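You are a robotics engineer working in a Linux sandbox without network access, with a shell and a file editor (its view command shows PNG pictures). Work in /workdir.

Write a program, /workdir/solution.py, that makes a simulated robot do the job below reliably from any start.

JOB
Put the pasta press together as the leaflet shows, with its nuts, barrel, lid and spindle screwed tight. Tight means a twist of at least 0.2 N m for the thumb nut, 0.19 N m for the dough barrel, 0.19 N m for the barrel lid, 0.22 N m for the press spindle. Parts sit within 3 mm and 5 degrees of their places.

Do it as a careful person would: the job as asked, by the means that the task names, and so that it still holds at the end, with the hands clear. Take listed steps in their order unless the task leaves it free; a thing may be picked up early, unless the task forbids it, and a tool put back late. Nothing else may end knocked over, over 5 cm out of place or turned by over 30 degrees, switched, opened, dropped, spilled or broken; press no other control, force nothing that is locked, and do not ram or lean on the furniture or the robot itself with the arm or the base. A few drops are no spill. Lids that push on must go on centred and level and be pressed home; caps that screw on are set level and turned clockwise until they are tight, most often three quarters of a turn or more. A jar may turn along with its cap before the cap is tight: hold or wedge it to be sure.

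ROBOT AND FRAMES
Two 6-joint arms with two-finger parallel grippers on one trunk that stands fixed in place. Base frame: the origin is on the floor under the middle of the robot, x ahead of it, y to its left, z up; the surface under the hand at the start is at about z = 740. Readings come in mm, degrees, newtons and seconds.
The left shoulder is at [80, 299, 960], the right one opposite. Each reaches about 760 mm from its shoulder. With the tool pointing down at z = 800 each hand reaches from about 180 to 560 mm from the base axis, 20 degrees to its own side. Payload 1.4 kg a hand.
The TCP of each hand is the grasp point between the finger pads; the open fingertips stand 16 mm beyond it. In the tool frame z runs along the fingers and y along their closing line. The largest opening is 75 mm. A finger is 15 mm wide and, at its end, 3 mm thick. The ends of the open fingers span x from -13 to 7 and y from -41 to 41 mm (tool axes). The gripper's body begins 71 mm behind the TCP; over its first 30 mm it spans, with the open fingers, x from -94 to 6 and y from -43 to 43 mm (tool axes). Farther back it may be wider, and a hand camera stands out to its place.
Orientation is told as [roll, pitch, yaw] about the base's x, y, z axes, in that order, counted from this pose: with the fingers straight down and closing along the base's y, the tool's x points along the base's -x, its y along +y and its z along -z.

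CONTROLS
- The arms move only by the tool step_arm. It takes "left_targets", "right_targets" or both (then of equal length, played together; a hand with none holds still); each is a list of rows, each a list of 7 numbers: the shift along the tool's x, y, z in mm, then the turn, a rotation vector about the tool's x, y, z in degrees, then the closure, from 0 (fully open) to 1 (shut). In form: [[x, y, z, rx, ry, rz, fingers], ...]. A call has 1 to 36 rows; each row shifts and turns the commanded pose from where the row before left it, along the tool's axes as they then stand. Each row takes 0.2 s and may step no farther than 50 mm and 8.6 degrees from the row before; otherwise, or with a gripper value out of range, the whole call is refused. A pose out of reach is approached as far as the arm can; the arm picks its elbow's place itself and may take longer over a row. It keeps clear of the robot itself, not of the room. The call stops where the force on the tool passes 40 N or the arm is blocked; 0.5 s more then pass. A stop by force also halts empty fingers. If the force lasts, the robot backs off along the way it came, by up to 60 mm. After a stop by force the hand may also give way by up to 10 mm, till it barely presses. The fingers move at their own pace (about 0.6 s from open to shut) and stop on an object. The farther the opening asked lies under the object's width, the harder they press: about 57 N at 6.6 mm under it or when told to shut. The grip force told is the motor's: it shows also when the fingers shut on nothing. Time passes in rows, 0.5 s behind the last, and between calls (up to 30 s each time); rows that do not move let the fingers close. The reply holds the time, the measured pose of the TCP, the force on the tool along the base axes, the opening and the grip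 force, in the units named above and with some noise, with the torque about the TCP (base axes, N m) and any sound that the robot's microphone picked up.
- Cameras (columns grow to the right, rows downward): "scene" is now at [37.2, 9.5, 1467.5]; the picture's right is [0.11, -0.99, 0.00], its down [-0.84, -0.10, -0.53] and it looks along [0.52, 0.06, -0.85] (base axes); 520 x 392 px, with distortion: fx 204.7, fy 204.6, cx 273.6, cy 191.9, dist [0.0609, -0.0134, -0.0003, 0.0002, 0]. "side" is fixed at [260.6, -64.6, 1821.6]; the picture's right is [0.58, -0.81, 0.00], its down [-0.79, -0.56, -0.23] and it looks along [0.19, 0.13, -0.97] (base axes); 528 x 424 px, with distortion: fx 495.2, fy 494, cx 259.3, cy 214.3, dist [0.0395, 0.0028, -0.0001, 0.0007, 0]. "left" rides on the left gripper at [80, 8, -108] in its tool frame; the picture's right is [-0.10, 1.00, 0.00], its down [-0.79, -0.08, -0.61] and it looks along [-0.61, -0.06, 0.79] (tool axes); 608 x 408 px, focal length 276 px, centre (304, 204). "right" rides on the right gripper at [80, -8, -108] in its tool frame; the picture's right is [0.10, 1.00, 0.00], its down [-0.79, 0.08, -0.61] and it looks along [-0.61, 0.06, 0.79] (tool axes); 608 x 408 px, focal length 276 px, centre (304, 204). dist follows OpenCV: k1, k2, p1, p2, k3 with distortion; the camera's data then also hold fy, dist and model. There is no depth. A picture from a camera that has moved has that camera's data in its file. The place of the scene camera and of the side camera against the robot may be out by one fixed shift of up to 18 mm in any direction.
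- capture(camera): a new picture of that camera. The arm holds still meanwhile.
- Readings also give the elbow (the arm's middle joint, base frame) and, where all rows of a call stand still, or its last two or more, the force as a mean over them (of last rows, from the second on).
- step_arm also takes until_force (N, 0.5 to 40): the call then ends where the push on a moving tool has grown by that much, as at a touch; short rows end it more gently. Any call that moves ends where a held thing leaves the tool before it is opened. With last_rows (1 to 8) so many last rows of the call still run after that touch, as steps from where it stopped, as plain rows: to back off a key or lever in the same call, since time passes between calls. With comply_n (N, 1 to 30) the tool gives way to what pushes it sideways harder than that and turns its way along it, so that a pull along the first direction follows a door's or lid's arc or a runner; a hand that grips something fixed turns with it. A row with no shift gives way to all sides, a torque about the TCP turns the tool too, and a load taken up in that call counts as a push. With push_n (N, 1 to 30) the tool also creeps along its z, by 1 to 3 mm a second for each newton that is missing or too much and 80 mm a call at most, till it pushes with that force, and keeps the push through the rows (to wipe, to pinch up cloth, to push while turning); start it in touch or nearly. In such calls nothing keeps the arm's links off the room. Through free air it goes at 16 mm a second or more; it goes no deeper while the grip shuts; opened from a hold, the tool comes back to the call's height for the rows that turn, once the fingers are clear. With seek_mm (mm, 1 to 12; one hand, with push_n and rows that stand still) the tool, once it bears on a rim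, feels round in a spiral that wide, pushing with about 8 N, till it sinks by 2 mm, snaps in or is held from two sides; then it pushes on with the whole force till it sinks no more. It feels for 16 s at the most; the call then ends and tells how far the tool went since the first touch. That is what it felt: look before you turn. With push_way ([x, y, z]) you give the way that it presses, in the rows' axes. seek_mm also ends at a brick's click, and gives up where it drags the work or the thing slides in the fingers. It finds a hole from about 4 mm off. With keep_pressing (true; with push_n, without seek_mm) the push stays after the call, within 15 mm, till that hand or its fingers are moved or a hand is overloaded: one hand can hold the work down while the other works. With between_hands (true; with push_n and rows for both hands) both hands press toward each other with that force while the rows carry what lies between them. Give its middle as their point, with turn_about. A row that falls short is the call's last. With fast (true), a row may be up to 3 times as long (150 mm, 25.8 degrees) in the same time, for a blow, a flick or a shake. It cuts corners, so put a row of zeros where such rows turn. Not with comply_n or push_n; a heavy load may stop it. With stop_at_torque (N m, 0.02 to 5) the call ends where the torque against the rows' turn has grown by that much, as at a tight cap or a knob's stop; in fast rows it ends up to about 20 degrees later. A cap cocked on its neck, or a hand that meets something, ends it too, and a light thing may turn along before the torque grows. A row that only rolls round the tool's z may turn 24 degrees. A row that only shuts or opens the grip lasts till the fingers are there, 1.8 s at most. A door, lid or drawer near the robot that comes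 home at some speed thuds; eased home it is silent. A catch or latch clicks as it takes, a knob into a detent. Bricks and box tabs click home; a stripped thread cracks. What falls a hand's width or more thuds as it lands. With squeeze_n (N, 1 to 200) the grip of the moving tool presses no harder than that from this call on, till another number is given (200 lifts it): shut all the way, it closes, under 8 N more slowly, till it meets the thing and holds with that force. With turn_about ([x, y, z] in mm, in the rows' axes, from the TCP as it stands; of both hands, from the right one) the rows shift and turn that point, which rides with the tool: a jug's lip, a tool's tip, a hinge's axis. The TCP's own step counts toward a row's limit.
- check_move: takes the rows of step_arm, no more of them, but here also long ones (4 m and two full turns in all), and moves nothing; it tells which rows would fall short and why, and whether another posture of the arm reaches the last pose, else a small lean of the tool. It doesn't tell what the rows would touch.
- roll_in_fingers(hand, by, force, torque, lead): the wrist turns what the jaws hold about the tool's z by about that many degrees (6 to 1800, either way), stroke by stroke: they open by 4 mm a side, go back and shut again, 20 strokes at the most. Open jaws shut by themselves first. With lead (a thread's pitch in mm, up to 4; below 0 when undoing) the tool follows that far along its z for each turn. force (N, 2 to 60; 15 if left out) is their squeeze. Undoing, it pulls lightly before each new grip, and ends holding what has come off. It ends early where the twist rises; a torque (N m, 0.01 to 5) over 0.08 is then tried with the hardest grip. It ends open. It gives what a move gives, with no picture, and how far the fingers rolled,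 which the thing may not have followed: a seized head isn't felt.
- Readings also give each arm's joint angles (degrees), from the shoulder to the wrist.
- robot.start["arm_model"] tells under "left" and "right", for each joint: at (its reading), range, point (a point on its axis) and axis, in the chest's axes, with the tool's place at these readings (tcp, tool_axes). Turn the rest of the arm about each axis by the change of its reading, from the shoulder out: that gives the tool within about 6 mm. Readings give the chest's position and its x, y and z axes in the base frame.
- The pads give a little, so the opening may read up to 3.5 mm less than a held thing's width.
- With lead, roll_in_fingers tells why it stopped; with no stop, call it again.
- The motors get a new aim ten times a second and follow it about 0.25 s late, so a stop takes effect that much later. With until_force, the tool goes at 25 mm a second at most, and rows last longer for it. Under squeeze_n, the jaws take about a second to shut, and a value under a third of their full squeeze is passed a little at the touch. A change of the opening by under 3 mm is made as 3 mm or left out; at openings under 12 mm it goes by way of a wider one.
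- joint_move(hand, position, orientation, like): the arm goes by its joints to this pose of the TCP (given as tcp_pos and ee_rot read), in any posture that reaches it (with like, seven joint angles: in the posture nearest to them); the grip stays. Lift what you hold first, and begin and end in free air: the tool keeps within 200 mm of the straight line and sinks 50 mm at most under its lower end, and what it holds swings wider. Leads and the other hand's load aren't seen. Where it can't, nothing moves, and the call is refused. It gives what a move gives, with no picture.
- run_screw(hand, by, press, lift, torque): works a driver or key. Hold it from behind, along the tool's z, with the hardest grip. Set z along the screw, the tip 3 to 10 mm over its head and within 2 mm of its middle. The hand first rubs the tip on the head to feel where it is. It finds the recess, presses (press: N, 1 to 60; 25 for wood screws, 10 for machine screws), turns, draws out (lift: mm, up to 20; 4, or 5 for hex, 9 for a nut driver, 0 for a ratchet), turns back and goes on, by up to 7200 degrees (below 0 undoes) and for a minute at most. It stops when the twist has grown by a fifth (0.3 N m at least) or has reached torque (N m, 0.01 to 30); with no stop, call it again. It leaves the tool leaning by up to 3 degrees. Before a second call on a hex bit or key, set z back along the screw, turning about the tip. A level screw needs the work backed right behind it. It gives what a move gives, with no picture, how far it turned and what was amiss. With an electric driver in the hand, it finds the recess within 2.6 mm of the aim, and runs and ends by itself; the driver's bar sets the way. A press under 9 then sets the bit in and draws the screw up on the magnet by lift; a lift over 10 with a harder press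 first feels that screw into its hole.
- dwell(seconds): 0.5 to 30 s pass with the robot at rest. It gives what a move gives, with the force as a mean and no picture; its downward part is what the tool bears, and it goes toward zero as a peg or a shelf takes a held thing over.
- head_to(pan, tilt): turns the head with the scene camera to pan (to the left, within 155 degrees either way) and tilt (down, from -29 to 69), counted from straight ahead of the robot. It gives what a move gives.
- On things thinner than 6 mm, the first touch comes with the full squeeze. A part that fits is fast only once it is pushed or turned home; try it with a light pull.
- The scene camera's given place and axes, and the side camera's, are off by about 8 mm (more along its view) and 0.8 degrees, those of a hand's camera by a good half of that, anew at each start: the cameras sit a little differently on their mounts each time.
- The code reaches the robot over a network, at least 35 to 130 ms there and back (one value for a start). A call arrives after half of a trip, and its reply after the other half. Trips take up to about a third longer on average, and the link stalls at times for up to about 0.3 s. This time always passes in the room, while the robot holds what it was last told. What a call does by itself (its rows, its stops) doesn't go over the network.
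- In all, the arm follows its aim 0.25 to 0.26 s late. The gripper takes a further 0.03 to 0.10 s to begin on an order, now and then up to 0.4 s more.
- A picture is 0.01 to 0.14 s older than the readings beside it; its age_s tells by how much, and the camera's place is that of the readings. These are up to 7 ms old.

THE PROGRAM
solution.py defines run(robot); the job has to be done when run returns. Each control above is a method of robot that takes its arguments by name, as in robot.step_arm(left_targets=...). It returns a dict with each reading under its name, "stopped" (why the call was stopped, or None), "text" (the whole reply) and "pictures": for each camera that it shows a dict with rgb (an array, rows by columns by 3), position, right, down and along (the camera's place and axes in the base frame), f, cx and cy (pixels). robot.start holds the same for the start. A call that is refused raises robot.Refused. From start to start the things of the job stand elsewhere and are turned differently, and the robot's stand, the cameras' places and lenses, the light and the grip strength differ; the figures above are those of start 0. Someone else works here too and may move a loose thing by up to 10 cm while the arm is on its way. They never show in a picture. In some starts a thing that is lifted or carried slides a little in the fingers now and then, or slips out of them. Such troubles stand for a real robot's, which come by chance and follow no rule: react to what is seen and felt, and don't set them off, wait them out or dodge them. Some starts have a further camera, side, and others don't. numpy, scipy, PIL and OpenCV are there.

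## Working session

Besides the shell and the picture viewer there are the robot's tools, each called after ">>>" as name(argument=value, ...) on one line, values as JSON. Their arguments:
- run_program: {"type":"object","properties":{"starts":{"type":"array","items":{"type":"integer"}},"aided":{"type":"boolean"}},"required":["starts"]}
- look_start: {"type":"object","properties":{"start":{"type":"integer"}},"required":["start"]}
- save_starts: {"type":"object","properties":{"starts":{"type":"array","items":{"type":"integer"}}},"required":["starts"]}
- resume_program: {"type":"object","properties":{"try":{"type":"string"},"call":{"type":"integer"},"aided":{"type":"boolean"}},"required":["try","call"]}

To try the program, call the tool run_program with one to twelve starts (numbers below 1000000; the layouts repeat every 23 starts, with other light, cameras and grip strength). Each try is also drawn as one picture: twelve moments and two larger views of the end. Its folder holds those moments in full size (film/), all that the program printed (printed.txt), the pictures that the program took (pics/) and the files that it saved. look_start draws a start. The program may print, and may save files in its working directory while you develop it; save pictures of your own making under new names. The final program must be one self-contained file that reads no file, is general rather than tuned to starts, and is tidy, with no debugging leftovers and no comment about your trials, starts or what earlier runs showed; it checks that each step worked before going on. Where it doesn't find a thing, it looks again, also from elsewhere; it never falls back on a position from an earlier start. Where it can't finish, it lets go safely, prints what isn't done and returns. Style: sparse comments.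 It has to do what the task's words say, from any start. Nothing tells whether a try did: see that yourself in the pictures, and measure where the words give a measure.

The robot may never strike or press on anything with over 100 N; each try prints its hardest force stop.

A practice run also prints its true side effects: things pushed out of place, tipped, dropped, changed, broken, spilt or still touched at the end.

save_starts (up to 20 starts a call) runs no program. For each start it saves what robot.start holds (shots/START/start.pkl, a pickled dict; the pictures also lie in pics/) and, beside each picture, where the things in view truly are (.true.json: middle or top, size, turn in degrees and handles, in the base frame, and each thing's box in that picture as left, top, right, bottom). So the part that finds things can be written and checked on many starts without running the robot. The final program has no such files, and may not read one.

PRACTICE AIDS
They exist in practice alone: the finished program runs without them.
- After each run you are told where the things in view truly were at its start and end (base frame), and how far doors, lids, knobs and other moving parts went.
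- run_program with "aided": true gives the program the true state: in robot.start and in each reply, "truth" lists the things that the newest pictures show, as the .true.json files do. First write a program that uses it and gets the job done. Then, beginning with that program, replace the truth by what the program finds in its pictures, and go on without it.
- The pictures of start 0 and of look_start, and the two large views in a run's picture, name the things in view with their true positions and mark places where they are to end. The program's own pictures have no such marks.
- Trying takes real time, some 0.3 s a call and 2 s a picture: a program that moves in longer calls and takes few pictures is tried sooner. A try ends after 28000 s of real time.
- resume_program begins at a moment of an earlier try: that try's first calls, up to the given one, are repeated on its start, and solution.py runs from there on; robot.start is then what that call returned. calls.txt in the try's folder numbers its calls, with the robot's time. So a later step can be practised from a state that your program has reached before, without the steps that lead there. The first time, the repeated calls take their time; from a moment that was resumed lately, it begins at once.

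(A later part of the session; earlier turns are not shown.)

>>> run_program(starts=[120,210,128,129,130,131,132,133,134,135,136,137], aided=true)

```text
start 120: the program ran to its end; ended at 1272 s after 702 calls; force stops 0; side effects: none; picture: runs/047_start120/film.png
truly, at the start (base frame, mm): pasta press base middle [520.0, -19.0, 787.0], turned -89.0 degrees; pasta dish middle [522.0, 347.0, 753.0], turned 10.0 degrees; three-armed plate middle [645.0, -216.0, 749.0], turned -86.0 degrees; wooden leg middle [345.0, -135.0, 770.0], turned -58.0 degrees; wooden leg middle [495.0, -211.0, 770.0], turned -118.0 degrees; wooden leg middle [537.0, -143.0, 770.0], turned -24.0 degrees; pasta die middle [408.0, 126.0, 749.0], turned 35.0 degrees; dough piston middle [658.0, 56.0, 761.0], turned 170.0 degrees; dough barrel middle [528.0, 225.0, 778.0], turned -5.0 degrees; barrel lid middle [661.0, 302.0, 751.0], turned 166.0 degrees; press spindle middle [387.0, -368.0, 767.0], turned 114.0 degrees; thumb nut middle [421.0, -464.0, 747.0], turned -34.0 degrees; thumb nut middle [380.0, -206.0, 747.0], turned -32.0 degrees; thumb nut middle [439.0, -169.0, 747.0], turned 22.0 degrees; spindle holder middle [525.0, -365.0, 755.0], turned -90.0 degrees
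truly, at the end (base frame, mm): pasta press base middle [299.0, -26.0, 787.0], turned -144.0 degrees; pasta dish middle [298.0, -25.0, 767.0], turned -75.0 degrees; three-armed plate middle [306.0, -10.0, 823.0], turned -24.0 degrees; wooden leg middle [338.0, -79.0, 784.0], turned -21.0 degrees; wooden leg middle [233.0, -32.0, 784.0], turned -84.0 degrees; wooden leg middle [326.0, 34.0, 784.0], turned 0.0 degrees; pasta die middle [299.0, -25.0, 831.0], turned 7.0 degrees; dough piston middle [299.0, -26.0, 861.0], turned 138.0 degrees; dough barrel middle [299.0, -26.0, 861.0], turned 78.0 degrees; barrel lid middle [299.0, -26.0, 900.0], turned 168.0 degrees; press spindle middle [299.0, -26.0, 912.0], turned -138.0 degrees; thumb nut middle [337.0, -79.0, 829.0], turned 73.0 degrees; thumb nut middle [326.0, 34.0, 829.0], turned 43.0 degrees; thumb nut middle [233.0, -32.0, 829.0], turned 101.0 degrees; spindle holder middle [525.0, -365.0, 755.0], turned -90.0 degrees; fine juice sieve middle [500.0, -685.0, 753.0], turned -90.0 degrees
Setback: the leg is no longer seen on the table
The pasta press is put together.

start 210: the program ran to its end; ended at 1458 s after 804 calls; force stops 0; side effects: none; picture: runs/047_start210/film.png
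truly, at the start (base frame, mm): pasta press base middle [638.0, -174.0, 787.0], turned 175.0 degrees; pasta dish middle [377.0, -145.0, 753.0], turned 109.0 degrees; three-armed plate middle [693.0, -384.0, 749.0], turned -97.0 degrees; wooden leg middle [486.0, -146.0, 770.0], turned 9.0 degrees; wooden leg middle [524.0, -600.0, 770.0], turned 126.0 degrees; wooden leg middle [512.0, -291.0, 770.0], turned 137.0 degrees; pasta die middle [511.0, 127.0, 749.0], turned -72.0 degrees; dough piston middle [534.0, -14.0, 761.0], turned -88.0 degrees; dough barrel middle [445.0, 38.0, 778.0], turned -27.0 degrees; barrel lid middle [598.0, 85.0, 751.0], turned 168.0 degrees; press spindle middle [341.0, -405.0, 767.0], turned 49.0 degrees; thumb nut middle [529.0, -351.0, 747.0], turned -166.0 degrees; thumb nut middle [477.0, -203.0, 747.0], turned 161.0 degrees; thumb nut middle [502.0, -479.0, 747.0], turned 25.0 degrees; spindle holder middle [575.0, -515.0, 755.0], turned -90.0 degrees
truly, at the end (base frame, mm): pasta press base middle [303.0, -29.0, 787.0], turned -133.0 degrees; pasta dish middle [302.0, -28.0, 767.0], turned 83.0 degrees; three-armed plate middle [307.0, -12.0, 823.0], turned -14.0 degrees; wooden leg middle [350.0, -75.0, 784.0], turned 28.0 degrees; wooden leg middle [240.0, -49.0, 784.0], turned -122.0 degrees; wooden leg middle [318.0, 35.0, 784.0], turned -166.0 degrees; pasta die middle [303.0, -28.0, 831.0], turned 171.0 degrees; dough piston middle [304.0, -29.0, 861.0], turned -70.0 degrees; dough barrel middle [303.0, -29.0, 861.0], turned 107.0 degrees; barrel lid middle [303.0, -29.0, 900.0], turned -115.0 degrees; press spindle middle [303.0, -29.0, 912.0], turned 59.0 degrees; thumb nut middle [318.0, 35.0, 829.0], turned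 -119.0 degrees; thumb nut middle [351.0, -75.0, 829.0], turned 170.0 degrees; thumb nut middle [240.0, -48.0, 829.0], turned 88.0 degrees; spindle holder middle [575.0, -515.0, 755.0], turned -90.0 degrees
Setback: the barrel is no longer seen on the table
The pasta press is put together.

start 128: the program ran to its end; ended at 1280 s after 721 calls; force stops 0; side effects: none; picture: runs/047_start128/film.png
truly, at the start (base frame, mm): pasta press base middle [508.0, 67.0, 787.0], turned -89.0 degrees; pasta dish middle [555.0, 233.0, 753.0], turned 9.0 degrees; three-armed plate middle [551.0, -122.0, 749.0], turned -78.0 degrees; wooden leg middle [458.0, -371.0, 770.0], turned 64.0 degrees; wooden leg middle [453.0, 208.0, 770.0], turned -103.0 degrees; wooden leg middle [344.0, -103.0, 770.0], turned -62.0 degrees; pasta die middle [393.0, 433.0, 749.0], turned 2.0 degrees; dough piston middle [360.0, 292.0, 761.0], turned 23.0 degrees; dough barrel middle [267.0, 145.0, 778.0], turned 19.0 degrees; barrel lid middle [643.0, 355.0, 751.0], turned 15.0 degrees; press spindle middle [410.0, -197.0, 767.0], turned -24.0 degrees; thumb nut middle [643.0, -284.0, 747.0], turned -13.0 degrees; thumb nut middle [333.0, 22.0, 747.0], turned -125.0 degrees; thumb nut middle [430.0, -103.0, 747.0], turned -87.0 degrees; fine juice sieve middle [500.0, -585.0, 753.0], turned -90.0 degrees; small reamer cone middle [565.0, -445.0, 760.0], turned -90.0 degrees
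truly, at the end (base frame, mm): pasta press base middle [294.0, 26.0, 787.0], turned -37.0 degrees; pasta dish middle [294.0, 26.0, 767.0], turned -24.0 degrees; three-armed plate middle [305.0, 39.0, 823.0], turned -38.0 degrees; wooden leg middle [334.0, 78.0, 784.0], turned 127.0 degrees; wooden leg middle [320.0, -36.0, 784.0], turned -142.0 degrees; wooden leg middle [228.0, 35.0, 784.0], turned -65.0 degrees; pasta die middle [294.0, 26.0, 831.0], turned -69.0 degrees; dough barrel middle [295.0, 26.0, 861.0], turned 77.0 degrees; barrel lid middle [295.0, 26.0, 900.0], turned 32.0 degrees; press spindle middle [295.0, 26.0, 912.0], turned 49.0 degrees; thumb nut middle [228.0, 34.0, 829.0], turned 113.0 degrees; thumb nut middle [334.0, 78.0, 829.0], turned -78.0 degrees; thumb nut middle [319.0, -35.0, 829.0], turned -25.0 degrees; fine juice sieve middle [500.0, -585.0, 753.0], turned -90.0 degrees; small reamer cone middle [565.0, -445.0, 760.0], turned -90.0 degrees; juicer base middle [515.0, -760.0, 775.0], turned -90.0 degrees
The pasta press is put together.

start 129: the program ran to its end; ended at 1328 s after 724 calls; force stops 0; side effects: none; picture: runs/047_start129/film.png
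truly, at the start (base frame, mm): pasta press base middle [520.0, 70.0, 787.0], turned -90.0 degrees; pasta dish middle [347.0, 97.0, 753.0], turned 19.0 degrees; three-armed plate middle [634.0, -143.0, 749.0], turned -90.0 degrees; wooden leg middle [612.0, 231.0, 770.0], turned -70.0 degrees; wooden leg middle [516.0, -171.0, 770.0], turned -106.0 degrees; wooden leg middle [427.0, -259.0, 770.0], turned -135.0 degrees; pasta die middle [381.0, 415.0, 749.0], turned 53.0 degrees; dough piston middle [239.0, 199.0, 761.0], turned -24.0 degrees; dough barrel middle [664.0, 46.0, 778.0], turned 38.0 degrees; barrel lid middle [471.0, 426.0, 751.0], turned 5.0 degrees; press spindle middle [418.0, -81.0, 767.0], turned -23.0 degrees; thumb nut middle [261.0, -95.0, 747.0], turned -99.0 degrees; thumb nut middle [322.0, -2.0, 747.0], turned 10.0 degrees; thumb nut middle [515.0, -54.0, 747.0], turned -170.0 degrees; spindle holder middle [525.0, -265.0, 755.0], turned -90.0 degrees; small reamer cone middle [565.0, -445.0, 760.0], turned -90.0 degrees
truly, at the end (base frame, mm): pasta press base middle [289.0, 46.0, 787.0], turned -61.0 degrees; pasta dish middle [288.0, 46.0, 767.0], turned -24.0 degrees; three-armed plate middle [304.0, 55.0, 823.0], turned -61.0 degrees; wooden leg middle [288.0, -19.0, 784.0], turned -131.0 degrees; wooden leg middle [233.0, 80.0, 784.0], turned -56.0 degrees; wooden leg middle [347.0, 77.0, 784.0], turned -92.0 degrees; pasta die middle [289.0, 47.0, 831.0], turned -17.0 degrees; dough piston middle [289.0, 47.0, 861.0], turned 6.0 degrees; dough barrel middle [290.0, 47.0, 861.0], turned 64.0 degrees; barrel lid middle [290.0, 47.0, 900.0], turned 10.0 degrees; press spindle middle [290.0, 47.0, 912.0], turned -48.0 degrees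; thumb nut middle [233.0, 80.0, 829.0], turned -46.0 degrees; thumb nut middle [347.0, 78.0, 829.0], turned 55.0 degrees; thumb nut middle [288.0, -20.0, 829.0], turned 162.0 degrees; fine juice sieve middle [500.0, -585.0, 753.0], turned -90.0 degrees; small reamer cone middle [565.0, -445.0, 760.0], turned -90.0 degrees
Setback: the dish is not where it was
The pasta press is put together.

start 130: the program ran to its end; ended at 1463 s after 792 calls; force stops 0; side effects: none; picture: runs/047_start130/film.png
truly, at the start (base frame, mm): pasta press base middle [570.0, -80.0, 787.0], turned -90.0 degrees; pasta dish middle [461.0, 258.0, 753.0], turned -94.0 degrees; three-armed plate middle [680.0, -257.0, 749.0], turned -99.0 degrees; wooden leg middle [482.0, -216.0, 770.0], turned -81.0 degrees; wooden leg middle [705.0, 40.0, 770.0], turned -11.0 degrees; wooden leg middle [438.0, -338.0, 770.0], turned 24.0 degrees; pasta die middle [418.0, 98.0, 749.0], turned -140.0 degrees; dough piston middle [428.0, -35.0, 761.0], turned 108.0 degrees; dough barrel middle [612.0, 83.0, 778.0], turned -9.0 degrees; barrel lid middle [712.0, 176.0, 751.0], turned 105.0 degrees; press spindle middle [507.0, -286.0, 767.0], turned 59.0 degrees; thumb nut middle [540.0, 72.0, 747.0], turned -125.0 degrees; thumb nut middle [401.0, -107.0, 747.0], turned 17.0 degrees; thumb nut middle [326.0, -49.0, 747.0], turned 148.0 degrees; spindle holder middle [575.0, -415.0, 755.0], turned -90.0 degrees
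truly, at the end (base frame, mm): pasta press base middle [296.0, -34.0, 787.0], turned -106.0 degrees; pasta dish middle [295.0, -33.0, 767.0], turned -145.0 degrees; three-armed plate middle [311.0, -38.0, 823.0], turned -106.0 degrees; wooden leg middle [359.0, -53.0, 784.0], turned -53.0 degrees; wooden leg middle [280.0, 31.0, 784.0], turned -92.0 degrees; wooden leg middle [248.0, -80.0, 784.0], turned 79.0 degrees; pasta die middle [295.0, -33.0, 831.0], turned -166.0 degrees; dough piston middle [295.0, -33.0, 861.0], turned 96.0 degrees; dough barrel middle [295.0, -33.0, 861.0], turned 76.0 degrees; barrel lid middle [295.0, -33.0, 900.0], turned 101.0 degrees; press spindle middle [295.0, -33.0, 912.0], turned 59.0 degrees; thumb nut middle [359.0, -52.0, 829.0], turned -13.0 degrees; thumb nut middle [280.0, 30.0, 829.0], turned 79.0 degrees; thumb nut middle [248.0, -80.0, 829.0], turned 165.0 degrees; spindle holder middle [575.0, -415.0, 755.0], turned -90.0 degrees
Setback: the nut is not where it was
The pasta press is put together.

start 131: the program ran to its end; ended at 1306 s after 722 calls; force stops 0; side effects: none; picture: runs/047_start131/film.png
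truly, at the start (base frame, mm): pasta press base middle [520.0, -130.0, 787.0], turned -90.0 degrees; pasta dish middle [416.0, 48.0, 753.0], turned -100.0 degrees; three-armed plate middle [647.0, -307.0, 749.0], turned -97.0 degrees; wooden leg middle [438.0, -405.0, 770.0], turned -159.0 degrees; wooden leg middle [369.0, -93.0, 770.0], turned -163.0 degrees; wooden leg middle [649.0, -433.0, 770.0], turned 75.0 degrees; pasta die middle [469.0, 217.0, 749.0], turned -98.0 degrees; dough piston middle [662.0, -64.0, 761.0], turned -10.0 degrees; dough barrel middle [616.0, 146.0, 778.0], turned 176.0 degrees; barrel lid middle [632.0, 28.0, 751.0], turned -163.0 degrees; press spindle middle [450.0, -311.0, 767.0], turned -87.0 degrees; thumb nut middle [361.0, -307.0, 747.0], turned -166.0 degrees; thumb nut middle [374.0, -238.0, 747.0], turned -93.0 degrees; thumb nut middle [435.0, -558.0, 747.0], turned 62.0 degrees; spindle holder middle [525.0, -465.0, 755.0], turned -90.0 degrees
truly, at the end (base frame, mm): pasta press base middle [292.0, -26.0, 787.0], turned -10.0 degrees; pasta dish middle [292.0, -27.0, 767.0], turned -80.0 degrees; three-armed plate middle [295.0, -9.0, 823.0], turned -10.0 degrees; wooden leg middle [303.0, 38.0, 784.0], turned -90.0 degrees; wooden leg middle [343.0, -68.0, 784.0], turned -159.0 degrees; wooden leg middle [230.0, -50.0, 784.0], turned 179.0 degrees; pasta die middle [292.0, -25.0, 831.0], turned -140.0 degrees; dough piston middle [292.0, -26.0, 861.0], turned 18.0 degrees; dough barrel middle [292.0, -26.0, 861.0], turned -139.0 degrees; barrel lid middle [292.0, -26.0, 900.0], turned -73.0 degrees; press spindle middle [292.0, -26.0, 912.0], turned 36.0 degrees; thumb nut middle [230.0, -49.0, 829.0], turned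 -65.0 degrees; thumb nut middle [343.0, -68.0, 829.0], turned -22.0 degrees; thumb nut middle [303.0, 39.0, 829.0], turned 171.0 degrees; spindle holder middle [525.0, -465.0, 755.0], turned -90.0 degrees; small reamer cone middle [565.0, -645.0, 760.0], turned -90.0 degrees
The pasta press is put together.

start 132: the program ran to its end; ended at 1439 s after 810 calls; force stops 0; side effects: none; picture: runs/047_start132/film.png
truly, at the start (base frame, mm): pasta press base middle [521.0, -38.0, 787.0], turned -88.0 degrees; pasta dish middle [318.0, 274.0, 753.0], turned -79.0 degrees; three-armed plate middle [619.0, -214.0, 749.0], turned -87.0 degrees; wooden leg middle [469.0, -345.0, 770.0], turned 110.0 degrees; wooden leg middle [475.0, -208.0, 770.0], turned 116.0 degrees; wooden leg middle [318.0, -119.0, 770.0], turned 94.0 degrees; pasta die middle [467.0, 165.0, 749.0], turned -10.0 degrees; dough piston middle [368.0, 26.0, 761.0], turned 163.0 degrees; dough barrel middle [657.0, 186.0, 778.0], turned 53.0 degrees; barrel lid middle [497.0, 297.0, 751.0], turned 73.0 degrees; press spindle middle [628.0, -339.0, 767.0], turned 92.0 degrees; thumb nut middle [441.0, 98.0, 747.0], turned 121.0 degrees; thumb nut middle [341.0, -208.0, 747.0], turned -173.0 degrees; thumb nut middle [684.0, -401.0, 747.0], turned -47.0 degrees; small reamer cone middle [565.0, -545.0, 760.0], turned -90.0 degrees; fine juice sieve middle [500.0, -685.0, 753.0], turned -90.0 degrees
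truly, at the end (base frame, mm): pasta press base middle [301.0, -31.0, 787.0], turned -120.0 degrees; pasta dish middle [300.0, -31.0, 767.0], turned -118.0 degrees; three-armed plate middle [302.0, -15.0, 823.0], turned -1.0 degrees; wooden leg middle [243.0, -64.0, 784.0], turned 165.0 degrees; wooden leg middle [358.0, -64.0, 784.0], turned 143.0 degrees; wooden leg middle [301.0, 34.0, 784.0], turned 113.0 degrees; pasta die middle [301.0, -31.0, 831.0], turned -71.0 degrees; dough piston middle [301.0, -31.0, 861.0], turned 166.0 degrees; dough barrel middle [301.0, -32.0, 861.0], turned 57.0 degrees; barrel lid middle [301.0, -32.0, 900.0], turned 114.0 degrees; press spindle middle [301.0, -32.0, 912.0], turned -155.0 degrees; thumb nut middle [243.0, -64.0, 829.0], turned 125.0 degrees; thumb nut middle [358.0, -65.0, 829.0], turned -107.0 degrees; thumb nut middle [301.0, 35.0, 829.0], turned -53.0 degrees; fine juice sieve middle [500.0, -685.0, 753.0], turned -90.0 degrees; small reamer cone middle [565.0, -545.0, 760.0], turned -90.0 degrees
Setback: the lid is not where it was
The pasta press is put together.

start 133: the program ran to its end; ended at 1247 s after 668 calls; force stops 0; side effects: none; picture: runs/047_start133/film.png
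truly, at the start (base frame, mm): pasta press base middle [483.0, -43.0, 787.0], turned -92.0 degrees; pasta dish middle [390.0, 150.0, 753.0], turned 73.0 degrees; three-armed plate middle [637.0, -227.0, 749.0], turned -92.0 degrees; wooden leg middle [634.0, -116.0, 770.0], turned 129.0 degrees; wooden leg middle [517.0, -189.0, 770.0], turned 30.0 degrees; wooden leg middle [331.0, -103.0, 770.0], turned 11.0 degrees; pasta die middle [327.0, 266.0, 749.0], turned 151.0 degrees; dough piston middle [665.0, 72.0, 761.0], turned -105.0 degrees; dough barrel middle [511.0, 302.0, 778.0], turned 13.0 degrees; barrel lid middle [634.0, 281.0, 751.0], turned 136.0 degrees; press spindle middle [429.0, -341.0, 767.0], turned -67.0 degrees; thumb nut middle [534.0, 97.0, 747.0], turned -39.0 degrees; thumb nut middle [438.0, -238.0, 747.0], turned 6.0 degrees; thumb nut middle [458.0, -428.0, 747.0], turned -171.0 degrees; spindle holder middle [525.0, -365.0, 755.0], turned -90.0 degrees; small reamer cone middle [565.0, -545.0, 760.0], turned -90.0 degrees
truly, at the end (base frame, mm): pasta press base middle [295.0, 26.0, 787.0], turned -26.0 degrees; pasta dish middle [294.0, 27.0, 767.0], turned 38.0 degrees; three-armed plate middle [303.0, 42.0, 823.0], turned -26.0 degrees; wooden leg middle [323.0, 86.0, 784.0], turned 167.0 degrees; wooden leg middle [229.0, 21.0, 784.0], turned 79.0 degrees; wooden leg middle [332.0, -28.0, 784.0], turned 18.0 degrees; pasta die middle [295.0, 28.0, 831.0], turned 110.0 degrees; dough piston middle [296.0, 27.0, 861.0], turned -130.0 degrees; dough barrel middle [296.0, 27.0, 861.0], turned -40.0 degrees; barrel lid middle [296.0, 27.0, 900.0], turned 158.0 degrees; press spindle middle [296.0, 27.0, 912.0], turned 42.0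 degrees; thumb nut middle [324.0, 86.0, 829.0], turned 60.0 degrees; thumb nut middle [229.0, 21.0, 829.0], turned 130.0 degrees; thumb nut middle [332.0, -28.0, 829.0], turned -62.0 degrees; spindle holder middle [525.0, -365.0, 755.0], turned -90.0 degrees; fine juice sieve middle [500.0, -685.0, 753.0], turned -90.0 degrees
The pasta press is put together.

start 134: the program ran to its end; ended at 1330 s after 703 calls; force stops 0; side effects: none; picture: runs/047_start134/film.png
truly, at the start (base frame, mm): pasta press base middle [507.0, -34.0, 787.0], turned 84.0 degrees; pasta dish middle [593.0, 144.0, 753.0], turned -93.0 degrees; three-armed plate middle [570.0, -281.0, 749.0], turned -110.0 degrees; wooden leg middle [389.0, -347.0, 770.0], turned -156.0 degrees; wooden leg middle [552.0, -515.0, 770.0], turned -94.0 degrees; wooden leg middle [649.0, 42.0, 770.0], turned -17.0 degrees; pasta die middle [349.0, -94.0, 749.0], turned 7.0 degrees; dough piston middle [310.0, 16.0, 761.0], turned -126.0 degrees; dough barrel middle [487.0, 212.0, 778.0], turned 7.0 degrees; barrel lid middle [433.0, 327.0, 751.0], turned -47.0 degrees; press spindle middle [335.0, -369.0, 767.0], turned 84.0 degrees; thumb nut middle [352.0, -187.0, 747.0], turned 2.0 degrees; thumb nut middle [449.0, -356.0, 747.0], turned -79.0 degrees; thumb nut middle [335.0, -443.0, 747.0], turned 172.0 degrees; spindle holder middle [525.0, -415.0, 755.0], turned -90.0 degrees; small reamer cone middle [565.0, -595.0, 760.0], turned -90.0 degrees
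truly, at the end (base frame, mm): pasta press base middle [299.0, -32.0, 787.0], turned 125.0 degrees; pasta dish middle [299.0, -31.0, 767.0], turned -134.0 degrees; three-armed plate middle [313.0, -38.0, 823.0], turned -115.0 degrees; wooden leg middle [245.0, -70.0, 784.0], turned -96.0 degrees; wooden leg middle [292.0, 34.0, 784.0], turned -4.0 degrees; wooden leg middle [358.0, -59.0, 784.0], turned -20.0 degrees; pasta die middle [298.0, -32.0, 831.0], turned 19.0 degrees; dough piston middle [298.0, -31.0, 861.0], turned -129.0 degrees; dough barrel middle [298.0, -31.0, 861.0], turned 21.0 degrees; barrel lid middle [298.0, -31.0, 900.0], turned 9.0 degrees; press spindle middle [298.0, -31.0, 912.0], turned -142.0 degrees; thumb nut middle [292.0, 34.0, 829.0], turned 76.0 degrees; thumb nut middle [359.0, -59.0, 829.0], turned 23.0 degrees; thumb nut middle [245.0, -70.0, 829.0], turned -51.0 degrees; spindle holder middle [525.0, -415.0, 755.0], turned -90.0 degrees; small reamer cone middle [565.0, -595.0, 760.0], turned -90.0 degrees
Setback: the lid is not where it was
The pasta press is put together.

start 135: the program ran to its end; ended at 1367 s after 753 calls; force stops 0; side effects: none; picture: runs/047_start135/film.png
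truly, at the start (base frame, mm): pasta press base middle [503.0, -63.0, 787.0], turned -91.0 degrees; pasta dish middle [501.0, 119.0, 753.0], turned -86.0 degrees; three-armed plate middle [625.0, -267.0, 749.0], turned 162.0 degrees; wooden leg middle [392.0, 62.0, 770.0], turned -156.0 degrees; wooden leg middle [453.0, -530.0, 770.0], turned 51.0 degrees; wooden leg middle [626.0, -119.0, 770.0], turned -94.0 degrees; pasta die middle [395.0, 186.0, 749.0], turned 4.0 degrees; dough piston middle [646.0, 65.0, 761.0], turned 86.0 degrees; dough barrel middle [330.0, -98.0, 778.0], turned 42.0 degrees; barrel lid middle [598.0, 286.0, 751.0], turned -100.0 degrees; press spindle middle [480.0, -201.0, 767.0], turned -53.0 degrees; thumb nut middle [322.0, -261.0, 747.0], turned -17.0 degrees; thumb nut middle [393.0, -364.0, 747.0], turned 167.0 degrees; thumb nut middle [591.0, -388.0, 747.0], turned -111.0 degrees; spindle holder middle [525.0, -415.0, 755.0], turned -90.0 degrees; small reamer cone middle [565.0, -595.0, 760.0], turned -90.0 degrees
truly, at the end (base frame, mm): pasta press base middle [299.0, -29.0, 787.0], turned -138.0 degrees; pasta dish middle [298.0, -29.0, 767.0], turned -142.0 degrees; three-armed plate middle [310.0, -41.0, 823.0], turned -138.0 degrees; wooden leg middle [320.0, 34.0, 784.0], turned -166.0 degrees; wooden leg middle [234.0, -43.0, 784.0], turned 138.0 degrees; wooden leg middle [342.0, -79.0, 784.0], turned -72.0 degrees; pasta die middle [299.0, -29.0, 831.0], turned -31.0 degrees; dough piston middle [299.0, -30.0, 861.0], turned 52.0 degrees; dough barrel middle [299.0, -29.0, 861.0], turned 94.0 degrees; barrel lid middle [299.0, -29.0, 900.0], turned -83.0 degrees; press spindle middle [299.0, -29.0, 912.0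], turned 42.0 degrees; thumb nut middle [234.0, -43.0, 829.0], turned 77.0 degrees; thumb nut middle [342.0, -79.0, 829.0], turned -98.0 degrees; thumb nut middle [319.0, 33.0, 829.0], turned 15.0 degrees; spindle holder middle [525.0, -415.0, 755.0], turned -90.0 degrees; small reamer cone middle [565.0, -595.0, 760.0], turned -90.0 degrees
The pasta press is put together.

start 136: the program ran to its end; ended at 1549 s after 879 calls; force stops 0; side effects: none; picture: runs/047_start136/film.png
truly, at the start (base frame, mm): pasta press base middle [678.0, -1.0, 787.0], turned 91.0 degrees; pasta dish middle [363.0, -96.0, 753.0], turned 61.0 degrees; three-armed plate middle [645.0, -237.0, 749.0], turned 172.0 degrees; wooden leg middle [502.0, -291.0, 770.0], turned -52.0 degrees; wooden leg middle [541.0, 94.0, 770.0], turned 172.0 degrees; wooden leg middle [493.0, -410.0, 770.0], turned 35.0 degrees; pasta die middle [481.0, 124.0, 749.0], turned -117.0 degrees; dough piston middle [471.0, -29.0, 761.0], turned 176.0 degrees; dough barrel middle [405.0, 214.0, 778.0], turned 0.0 degrees; barrel lid middle [688.0, 242.0, 751.0], turned 26.0 degrees; press spindle middle [515.0, -174.0, 767.0], turned 173.0 degrees; thumb nut middle [614.0, 127.0, 747.0], turned -89.0 degrees; thumb nut middle [524.0, -225.0, 747.0], turned -57.0 degrees; thumb nut middle [709.0, -418.0, 747.0], turned 146.0 degrees; spindle holder middle [575.0, -365.0, 755.0], turned -90.0 degrees
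truly, at the end (base frame, mm): pasta press base middle [347.0, -56.0, 787.0], turned 74.0 degrees; pasta dish middle [347.0, -57.0, 767.0], turned 52.0 degrees; three-armed plate middle [351.0, -72.0, 823.0], turned -167.0 degrees; wooden leg middle [395.0, -11.0, 784.0], turned -11.0 degrees; wooden leg middle [363.0, -120.0, 784.0], turned 140.0 degrees; wooden leg middle [284.0, -38.0, 784.0], turned 100.0 degrees; pasta die middle [347.0, -55.0, 831.0], turned -146.0 degrees; dough piston middle [347.0, -55.0, 861.0], turned -177.0 degrees; dough barrel middle [348.0, -56.0, 861.0], turned -2.0 degrees; barrel lid middle [348.0, -56.0, 900.0], turned -27.0 degrees; press spindle middle [348.0, -56.0, 912.0], turned -149.0 degrees; thumb nut middle [284.0, -37.0, 829.0], turned -98.0 degrees; thumb nut middle [363.0, -120.0, 829.0], turned 64.0 degrees; thumb nut middle [395.0, -10.0, 829.0], turned -134.0 degrees; spindle holder middle [575.0, -365.0, 755.0], turned -90.0 degrees; fine juice sieve middle [550.0, -685.0, 753.0], turned -90.0 degrees
Setback: the dish is not where it was
Setback: the nut is no longer seen on the table
The pasta press is put together.

start 137: the program ran to its end; ended at 1394 s after 771 calls; force stops 0; side effects: none; picture: runs/047_start137/film.png
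truly, at the start (base frame, mm): pasta press base middle [539.0, -76.0, 787.0], turned -92.0 degrees; pasta dish middle [316.0, -33.0, 753.0], turned -101.0 degrees; three-armed plate middle [637.0, -274.0, 749.0], turned -87.0 degrees; wooden leg middle [441.0, -238.0, 770.0], turned -36.0 degrees; wooden leg middle [668.0, -134.0, 770.0], turned -50.0 degrees; wooden leg middle [425.0, -287.0, 770.0], turned -123.0 degrees; pasta die middle [466.0, 201.0, 749.0], turned 49.0 degrees; dough piston middle [651.0, 231.0, 761.0], turned 140.0 degrees; dough barrel middle [605.0, 74.0, 778.0], turned -165.0 degrees; barrel lid middle [433.0, 80.0, 751.0], turned -4.0 degrees; press spindle middle [444.0, -363.0, 767.0], turned 134.0 degrees; thumb nut middle [679.0, 27.0, 747.0], turned 6.0 degrees; thumb nut middle [373.0, -198.0, 747.0], turned 27.0 degrees; thumb nut middle [292.0, -424.0, 747.0], turned 92.0 degrees; spindle holder middle [525.0, -415.0, 755.0], turned -90.0 degrees
truly, at the end (base frame, mm): pasta press base middle [300.0, -31.0, 787.0], turned -139.0 degrees; pasta dish middle [299.0, -31.0, 767.0], turned -130.0 degrees; three-armed plate middle [305.0, -16.0, 823.0], turned -19.0 degrees; wooden leg middle [321.0, 32.0, 784.0], turned -6.0 degrees; wooden leg middle [343.0, -81.0, 784.0], turned -28.0 degrees; wooden leg middle [234.0, -44.0, 784.0], turned -69.0 degrees; pasta die middle [300.0, -31.0, 831.0], turned 8.0 degrees; dough piston middle [300.0, -31.0, 861.0], turned 92.0 degrees; dough barrel middle [300.0, -32.0, 861.0], turned -131.0 degrees; barrel lid middle [300.0, -32.0, 900.0], turned 40.0 degrees; press spindle middle [300.0, -32.0, 912.0], turned -145.0 degrees; thumb nut middle [321.0, 31.0, 829.0], turned 50.0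 degrees; thumb nut middle [235.0, -44.0, 829.0], turned 107.0 degrees; thumb nut middle [343.0, -81.0, 829.0], turned 121.0 degrees; spindle holder middle [525.0, -415.0, 755.0], turned -90.0 degrees; small reamer cone middle [565.0, -595.0, 760.0], turned -90.0 degrees
Setback: not found: leg
The pasta press is put together.
```

```bash
cd /workdir/runs; grep -h "piston" 047_start128/out.txt | grep "FITTED\|CHECK " | cut -c1-200; echo; grep -n "SETBACK\|HAUL\|base now\|SITE\|examined\|ASIDE\|spots" 047_start136/out.txt | cut -c1-210; echo; grep "SETBACK\|FOUND\|picked\|examined" 047_start137/out.txt | cut -c1-500; echo; for s in 120 210; do grep -B6 -A22 SETBACK 047_start$s/out.txt | cut -c1-180; echo; done; grep -c SOUND 047_*/out.txt
```

```text
1006s #592 CHECK piston 0.82 [ -0.28   0.63 101.13] 0.94 truth (294,26 z100-142 yaw-25 tilt0) (294,26 z0-95 yaw-37 tilt0)
1006s #592 FITTED piston 0.82 [ -0.27   0.42 100.  ] truth (294,26 z100-142 yaw-25 tilt0) (294,26 z0-95 yaw-37 tilt0)

3:72s #47 SITE [290. -40.] False ['dish', 'piston']
4:72s #47 ASIDE dish 0.06 right Grip(yaw=-1.0391596233558644, tilt=10, hold=Hold(pinch=20, width=3.6, opening=22, wall=1, short=0)) Grip(yaw=-26.247575058346214, tilt=10, hold=Hold(pinch=20, width=3.6, opening=
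6:106s #49 SETBACK the dish is not where it was
10:124s #57 spots [(0.78, array([373.,  -1., 740.])), (0.77, array([374.,  -2., 740.]))] [(0.34, array([330., -32.])), (0.28, array([420.,  12.])), (0.25, array([ 568., -514.])), (0.23, array([384.,  56.]))]
15:135s #63 examined dish [0.97 0.96 0.97 0.97 0.96 0.97] [372.81  -1.14 753.01] 0.03 
16:135s #63 SITE [290. -40.] False ['dish', 'piston']
17:135s #63 ASIDE dish 0.06 right Grip(yaw=7.694502000043258, tilt=10, hold=Hold(pinch=20, width=3.6, opening=22, wall=1, short=0)) Grip(yaw=-26.247575058346214, tilt=10, hold=Hold(pinch=20, width=3.6, opening=
40:167s #86 SITE [290. -40.] False ['piston']
41:167s #86 ASIDE piston 0.0 right Grip(yaw=34.340946754804186, tilt=10, hold=Hold(pinch=37, width=14, opening=36, wall=0, short=0)) Grip(yaw=-14.036243467926479, tilt=10, hold=Hold(pinch=37, width=14, opening=
63:196s #108 SITE [290. -40.] False []
64:196s #108 HAUL 4.18 right Grip(yaw=33.1255537025444, tilt=33, hold=Hold(pinch=48, width=8, opening=34, wall=0, short=0)) [605.     1.7  740.44] [393.37 -28.54 740.44]
86:249s #148 base now [479.83 -40.55] 75.98 (487,-45 z0-95 yaw76 tilt0)
88:249s #148 SITE [290. -40.] False []
89:249s #148 HAUL 1.78 right Grip(yaw=28.29021957438048, tilt=5, hold=Hold(pinch=48, width=8, opening=34, wall=0, short=0)) [415.79 -24.56 740.03] [274.02 -38.66 740.03]
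90:249s #148 SETBACK the nut is no longer seen on the table
94:264s #156 spots [(0.56, array([ 701., -414.,  740.])), (0.54, array([ 701., -413.,  740.]))] [(0.39, array([ 692., -410.])), (0.37, array([ 524., -620.])), (0.24, array([764., -56.])), (0.23, array([774.,  2
99:277s #162 examined nut [0.41 0.96 0.95 0.41 0.96 0.92] [ 702.32 -414.24  747.01] 0.01 
100:277s #162 SITE [290. -30.] False []
101:277s #162 HAUL 1.76 right Grip(yaw=28.865299417485488, tilt=5, hold=Hold(pinch=48, width=8, opening=34, wall=0, short=0)) [415.55 -24.38 740.05] [274.09 -28.11 740.05]
118:317s #190 base now [338.77 -51.28] 73.81 (347,-56 z0-95 yaw74 tilt0)
120:317s #190 SITE [290. -30.] True []
121:317s #190 SITE None True []
161:356s #223 SITE None True []
424:705s #440 ASIDE nut 1.58 left Grip(yaw=-17.07661085645779, tilt=30, hold=Hold(pinch=13.5, width=26.6, opening=48, wall=0, short=0)) Grip(yaw=-85.28915332881903, tilt=30, hold=Hold(pinch=13.5, width=26.6, op
525:883s #522 ASIDE nut 2.77 right Grip(yaw=13.903159008483446, tilt=45, hold=Hold(pinch=13.5, width=26.6, opening=48, wall=0, short=0)) Grip(yaw=-4.955313052025204, tilt=45, hold=Hold(pinch=13.5, width=26.6, o
661:1097s #633 ASIDE barrel 0.36 left Grip(yaw=-13.545326067336543, tilt=10, hold=Hold(pinch=58, width=57.6, opening=75, wall=0, short=0)) Grip(yaw=-47.23117460803125, tilt=10, hold=Hold(pinch=58, width=57.6, o
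768:1235s #722 ASIDE lid 3.41 left Grip(yaw=-4.841810052516703, tilt=38, hold=Hold(pinch=13, width=58, opening=75, wall=0, short=0)) Grip(yaw=-83.23117460803125, tilt=38, hold=Hold(pinch=13, width=58, opening=7

73s #47 FOUND [('base', array([537., -76.])), ('dish', array([313., -32.])), ('leg', array([ 422., -286.])), ('leg', array([ 438., -237.])), ('plate', array([ 618., -274.])), ('nut', array([ 289., -425.])), ('nut', array([ 370., -198.])), ('nut', array([677.,  27.])), ('die', array([464., 202.])), ('barrel', array([602.,  74.])), ('piston', array([650., 232.])), ('lid', array([431.,  81.])), ('spindle', array([ 442., -363.])), ('holder', array([ 522., -415.]))]
73s #47 SETBACK not found: leg
173s #92 picked out [('leg', array([ 665.4 , -133.61]))]
173s #92 FOUND [('base', array([536., -76.])), ('dish', array([313., -32.])), ('leg', array([ 422., -286.])), ('leg', array([ 438., -237.])), ('leg', array([ 665., -134.])), ('plate', array([ 617., -274.])), ('nut', array([ 289., -425.])), ('nut', array([ 370., -198.])), ('nut', array([677.,  27.])), ('die', array([464., 202.])), ('barrel', array([602.,  74.])), ('piston', array([650., 232.])), ('lid', array([431.,  81.])), ('spindle', array([ 441., -363.])), ('holder', array([ 522., -415.]))]
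251s #145 picked out [('base', array([337.38, -60.1 ]))]
288s #168 picked out [('base', array([296.14, -30.76]))]

143s #80 look leg:0.18 leg:0.93 plate:1.00 nut:0.93 nut:0.95 die:0.99 piston:0.91 lid:0.98
143s #80 picked out [('base', array([338.36, -52.02]))]
143s #80 base now [338.36 -52.02] 56.84 (339,-53 z0-95 yaw177 tilt0)
143s #80 CHECKPOINT bring_base
143s #80 SITE [290. -20.] False []
143s #80 HAUL 0.31 left Grip(yaw=-44.593022527207886, tilt=5, hold=Hold(pinch=48, width=8, opening=34, wall=0, short=0)) [397.25 -22.22 740.03] [310.53  42.72 740.03]
143s #80 SETBACK the leg is no longer seen on the table
151s #84 look base:0.87 leg:1.00 leg:0.24 leg:1.00 plate:0.94 nut:0.95 nut:0.94 die:0.89
154s #86 look base:0.94 dish:0.94 leg:0.98 leg:1.00 nut:0.96 nut:0.91 nut:0.95 die:0.96 barrel:0.93
160s #88 look base:0.89 leg:0.98 plate:0.93 nut:0.95 spindle:0.91 holder:0.81
160s #88 spots [(0.61, array([ 324., -144.,  740.])), (0.61, array([ 324., -144.,  740.]))] [(0.31, array([ 458., -616.])), (0.21, array([ 714., -130.])), (0.2, array([ 716., -240.
165s #90 look base:0.92 leg:0.94 plate:0.92 nut:0.86 spindle:0.90 holder:0.96
168s #92 look base:0.81 leg:0.97 leg:0.94 leg:0.93 plate:0.94 nut:0.96 nut:0.91 die:0.68 barrel:1.00
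171s #94 look base:0.80 leg:0.95 leg:0.96 leg:1.00 nut:0.94 nut:0.94
171s #94 best pose [(0, 82), (90, -8)]
171s #94 examined leg [0.94 0.91 0.96 0.94 0.93 0.96] [ 324.04 -143.96  769.85] 0.01 
171s #94 SITE [290. -30.] False []
171s #94 HAUL 0.25 left Grip(yaw=-44.961752277630524, tilt=5, hold=Hold(pinch=48, width=8, opening=34, wall=0, short=0)) [396.67 -22.85 740.45] [316.55  30.43 740.45]
188s #98 look base:0.86 leg:0.92 leg:1.00 plate:0.92 nut:0.99 piston:0.94 spindle:0.96
190s #100 look base:0.84 leg:1.00 leg:1.00 nut:1.00 piston:0.96
190s #100 settle [ 0.26  1.56 -0.34  0.61  0.3   0.32]
192s #101 settle [-0.46  2.31 -2.76  0.37  0.36 -0.01]
193s #102 settle [ 2.02 -2.98  2.25 -0.86 -0.14  0.13]
194s #103 settle [-2.55  1.76 -0.95  0.34  0.48  0.05]
195s #104 settle [ 0.3   0.41 -1.15 -0.11  0.08  0.11]
195s #105 look base:0.86 leg:0.97 leg:1.00 nut:0.97 piston:0.82
195s #105 settle [ 0.02  0.42 -0.56 -0.11  0.06  0.18]
202s #111 hauled [320.73  35.71 797.03] [315.41  31.56 795.34] [-2.25 -0.72  2.81  6.17  0.7  -0.81] [13.3 -3.3  0.6]
210s #116 look leg:1.00 leg:0.92 plate:0.89 die:1.00 barrel:0.98

294s #186 base now [342.08 -62.02] 58.78 (348,-67 z0-95 yaw178 tilt0)
294s #186 CHECKPOINT bring_base
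294s #186 SITE [290. -40.] False []
294s #186 HAUL 0.28 left Grip(yaw=-45.78879188375057, tilt=5, hold=Hold(pinch=48, width=8, opening=34, wall=0, short=0)) [399.93 -30.24 740.03] [311.35  22.45 740.03]
309s #190 look base:0.87 nut:0.84 die:0.92 barrel:0.12 lid:0.74 spindle:0.95
311s #192 look base:0.83 nut:0.78 die:0.89 barrel:0.04 lid:0.32
311s #192 SETBACK the barrel is no longer seen on the table
326s #198 look base:0.80 dish:0.95 leg:1.00 plate:1.00 nut:0.92 nut:0.99 barrel:0.34
329s #200 look base:0.86 dish:0.93 leg:0.98 die:0.76 lid:0.76
332s #202 look base:0.92 dish:0.94 leg:0.97 plate:0.90 nut:0.93 nut:0.93 die:0.89 lid:0.53
332s #202 spots [(0.71, array([509.,  72., 740.])), (0.71, array([509.,  71., 740.])), (0.21, array([ 705., -211.,  740.]))] [(0.23, array([ 756., -168.])), (0.22, array([ 756., -2
337s #204 look base:0.85 dish:0.99 die:0.92 barrel:0.94 lid:0.96
340s #206 look base:0.87 dish:1.00 plate:0.81 die:0.85 barrel:0.88 lid:0.83
345s #208 look base:0.78 dish:0.99 barrel:0.78 lid:0.97
345s #208 best pose [(0, 242), (90, 50), (180, 224)]
345s #208 examined barrel [0.93 0.89 0.83 0.95 0.88 0.84] [509.18  71.9  778.37] 0.01 
345s #208 SITE [290. -30.] False []
345s #208 HAUL 0.34 left Grip(yaw=-45.63132177702426, tilt=5, hold=Hold(pinch=48, width=8, opening=34, wall=0, short=0)) [398.92 -31.71 740.31] [305.65  34.12 740.31]
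364s #213 look base:0.83 nut:0.83 die:0.93 barrel:0.87 spindle:0.77
365s #215 look base:0.84 nut:0.92 die:0.91 barrel:0.87
365s #215 settle [-1.64  1.16 -3.7   0.09  0.42  0.13]
367s #216 settle [-0.05  2.41 -2.89  0.47  0.47 -0.04]
368s #217 settle [ 1.97 -2.33  3.25 -0.48 -0.29 -0.09]
369s #218 settle [1.03 0.68 2.71 0.12 0.   0.1 ]
370s #219 settle [-0.78  0.65  0.29  0.19  0.22 -0.06]
370s #220 look base:0.91 barrel:0.85
370s #220 settle [-0.69  1.03 -0.02  0.14  0.29 -0.  ]
371s #221 settle [-0.52  0.81  0.    0.26  0.26  0.02]
381s #229 hauled [304.8   39.74 795.06] [304.52  35.27 795.2 ] [-1.93 -1.    2.49  4.89  1.75 -1.22] [12.3 -4.7 -0.7]

047_start120/out.txt:0
047_start128/out.txt:0
047_start129/out.txt:0
047_start130/out.txt:0
047_start131/out.txt:0
047_start132/out.txt:0
047_start133/out.txt:0
047_start134/out.txt:0
047_start135/out.txt:0
047_start136/out.txt:0
047_start137/out.txt:0
047_start210/out.txt:0
```

```bash
cd /workdir/runs; for d in */; do if [ -f $d/out.txt ] && grep -q RIGHTING $d/out.txt; then echo "== $d $(tail -1 $d/printed.txt | cut -c1-80)"; grep "RIGHTING" $d/out.txt | cut -c1-60 | tr '\n' ';'; echo; fi; done; echo; for d in 03[4-9]*/ 04*/; do [ -f $d/out.txt ] && grep -B60 "SETBACK.*\(left the tool\|slipped\)" $d/out.txt | grep " take \|SETBACK.*\(left the tool\|slipped\)" | awk -v d=$d '/ take /{k=$4} /SETBACK/{printf "%s %s %s | ", d, k, $11}'; done; ls ../dev/exp
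```

```text
== 036_start100/ lid 90 [([457.0, 352.0, 751.0], 0, -3)]
155s #81 RIGHTING lid 1.74 left Grip(yaw=0, tilt=51, hold=Ho;
== 036_start101/ lid 180 [([444.0, 383.0, 751.0], 0, -61)]
161s #81 RIGHTING lid 1.57 left Grip(yaw=0, tilt=51, hold=Ho;
== 036_start102/ spindle 90 [([451.0, -338.0, 767.0], 0, -121)]
169s #85 RIGHTING spindle 0.78 right Grip(yaw=0, tilt=56, ho;
== 036_start92/ leg 90 [([403.0, -51.0, 770.0], 0, -82), ([661.0, 99.0, 770.0], 0, 109), ([425.0
161s #79 RIGHTING leg 0.91 right Grip(yaw=0, tilt=56, hold=H;
== 036_start93/ nut 90 [([324.0, -301.0, 747.0], 0, 99), ([297.0, -560.0, 747.0], 0, -89), ([452
161s #79 RIGHTING nut 1.33 right Grip(yaw=0, tilt=45, hold=H;226s #113 RIGHTING nut 9.24 right Grip(yaw=330, tilt=-135, h;305s #157 RIGHTING nut 8.65 right Grip(yaw=105, tilt=142, ho;334s #175 RIGHTING nut 6.05 right Grip(yaw=0, tilt=80, hold=;365s #200 RIGHTING nut 1.35 right Grip(yaw=0, tilt=51, hold=;
== 036_start94/ nut 180 [([618.0, -321.0, 747.0], 0, 115), ([484.0, -408.0, 747.0], 0, -177), ([
254s #129 RIGHTING nut 1.37 right Grip(yaw=0, tilt=45, hold=;306s #160 RIGHTING nut 5.19 right Grip(yaw=0, tilt=80, hold=;344s #185 RIGHTING nut 1.29 right Grip(yaw=0, tilt=51, hold=;
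== 036_start97/ barrel 90 [([470.0, 219.0, 778.0], 180, -26)]
167s #80 RIGHTING barrel 0.5 left Grip(yaw=0, tilt=56, hold=;
== 036_start98/ barrel 180 [([268.0, 41.0, 778.0], 0, -112)]
205s #107 RIGHTING barrel 7.04 left Grip(yaw=75, tilt=-125, ;252s #130 RIGHTING barrel 1.41 right Grip(yaw=180, tilt=-51,;
== 037_start115/ The pasta press is put together.
936s #531 RIGHTING nut 9.69 left Grip(yaw=90, tilt=142, hold;969s #553 RIGHTING nut 1.59 left Grip(yaw=0, tilt=51, hold=H;
== 041_start204/ 
176s #86 RIGHTING barrel 5.48 right Grip(yaw=0, tilt=100, ho;204s #105 RIGHTING barrel 0.95 right Grip(yaw=0, tilt=56, ho;
== 041_start210/ 
194s #106 RIGHTING nut 2.55 right Grip(yaw=180, tilt=-38, ho;

034_start10/ nut row | 035_start50/ die row | 035_start50/ piston row | 035_start52/ plate row | 035_start52/ nut row | 035_start59/ nut row | 035_start63/ lid row | 035_start64/ lid row | 037_start104/ plate row | 037_start106/ dish row | 037_start112/ nut row | 037_start112/ lid row | 037_start113/ nut row | 037_start113/ die row | 037_start115/ nut row | 037_start115/ nut row | 039_start121/ dish  | 039_start121/ dish row | 039_start121/ plate row | 039_start121/ die row | 039_start124/ die row | 041_start204/ barrel row | 041_start204/ nut row | 041_start210/ nut row | cap650.py
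e2.py
e3.py
e4.py
e5.py
e6.py
x1.py
x10.py
x2.py
x3.py
x4.py
x40.py
x41.py
x5.py
x6.py
x7.py
x8.py
x9.py
```

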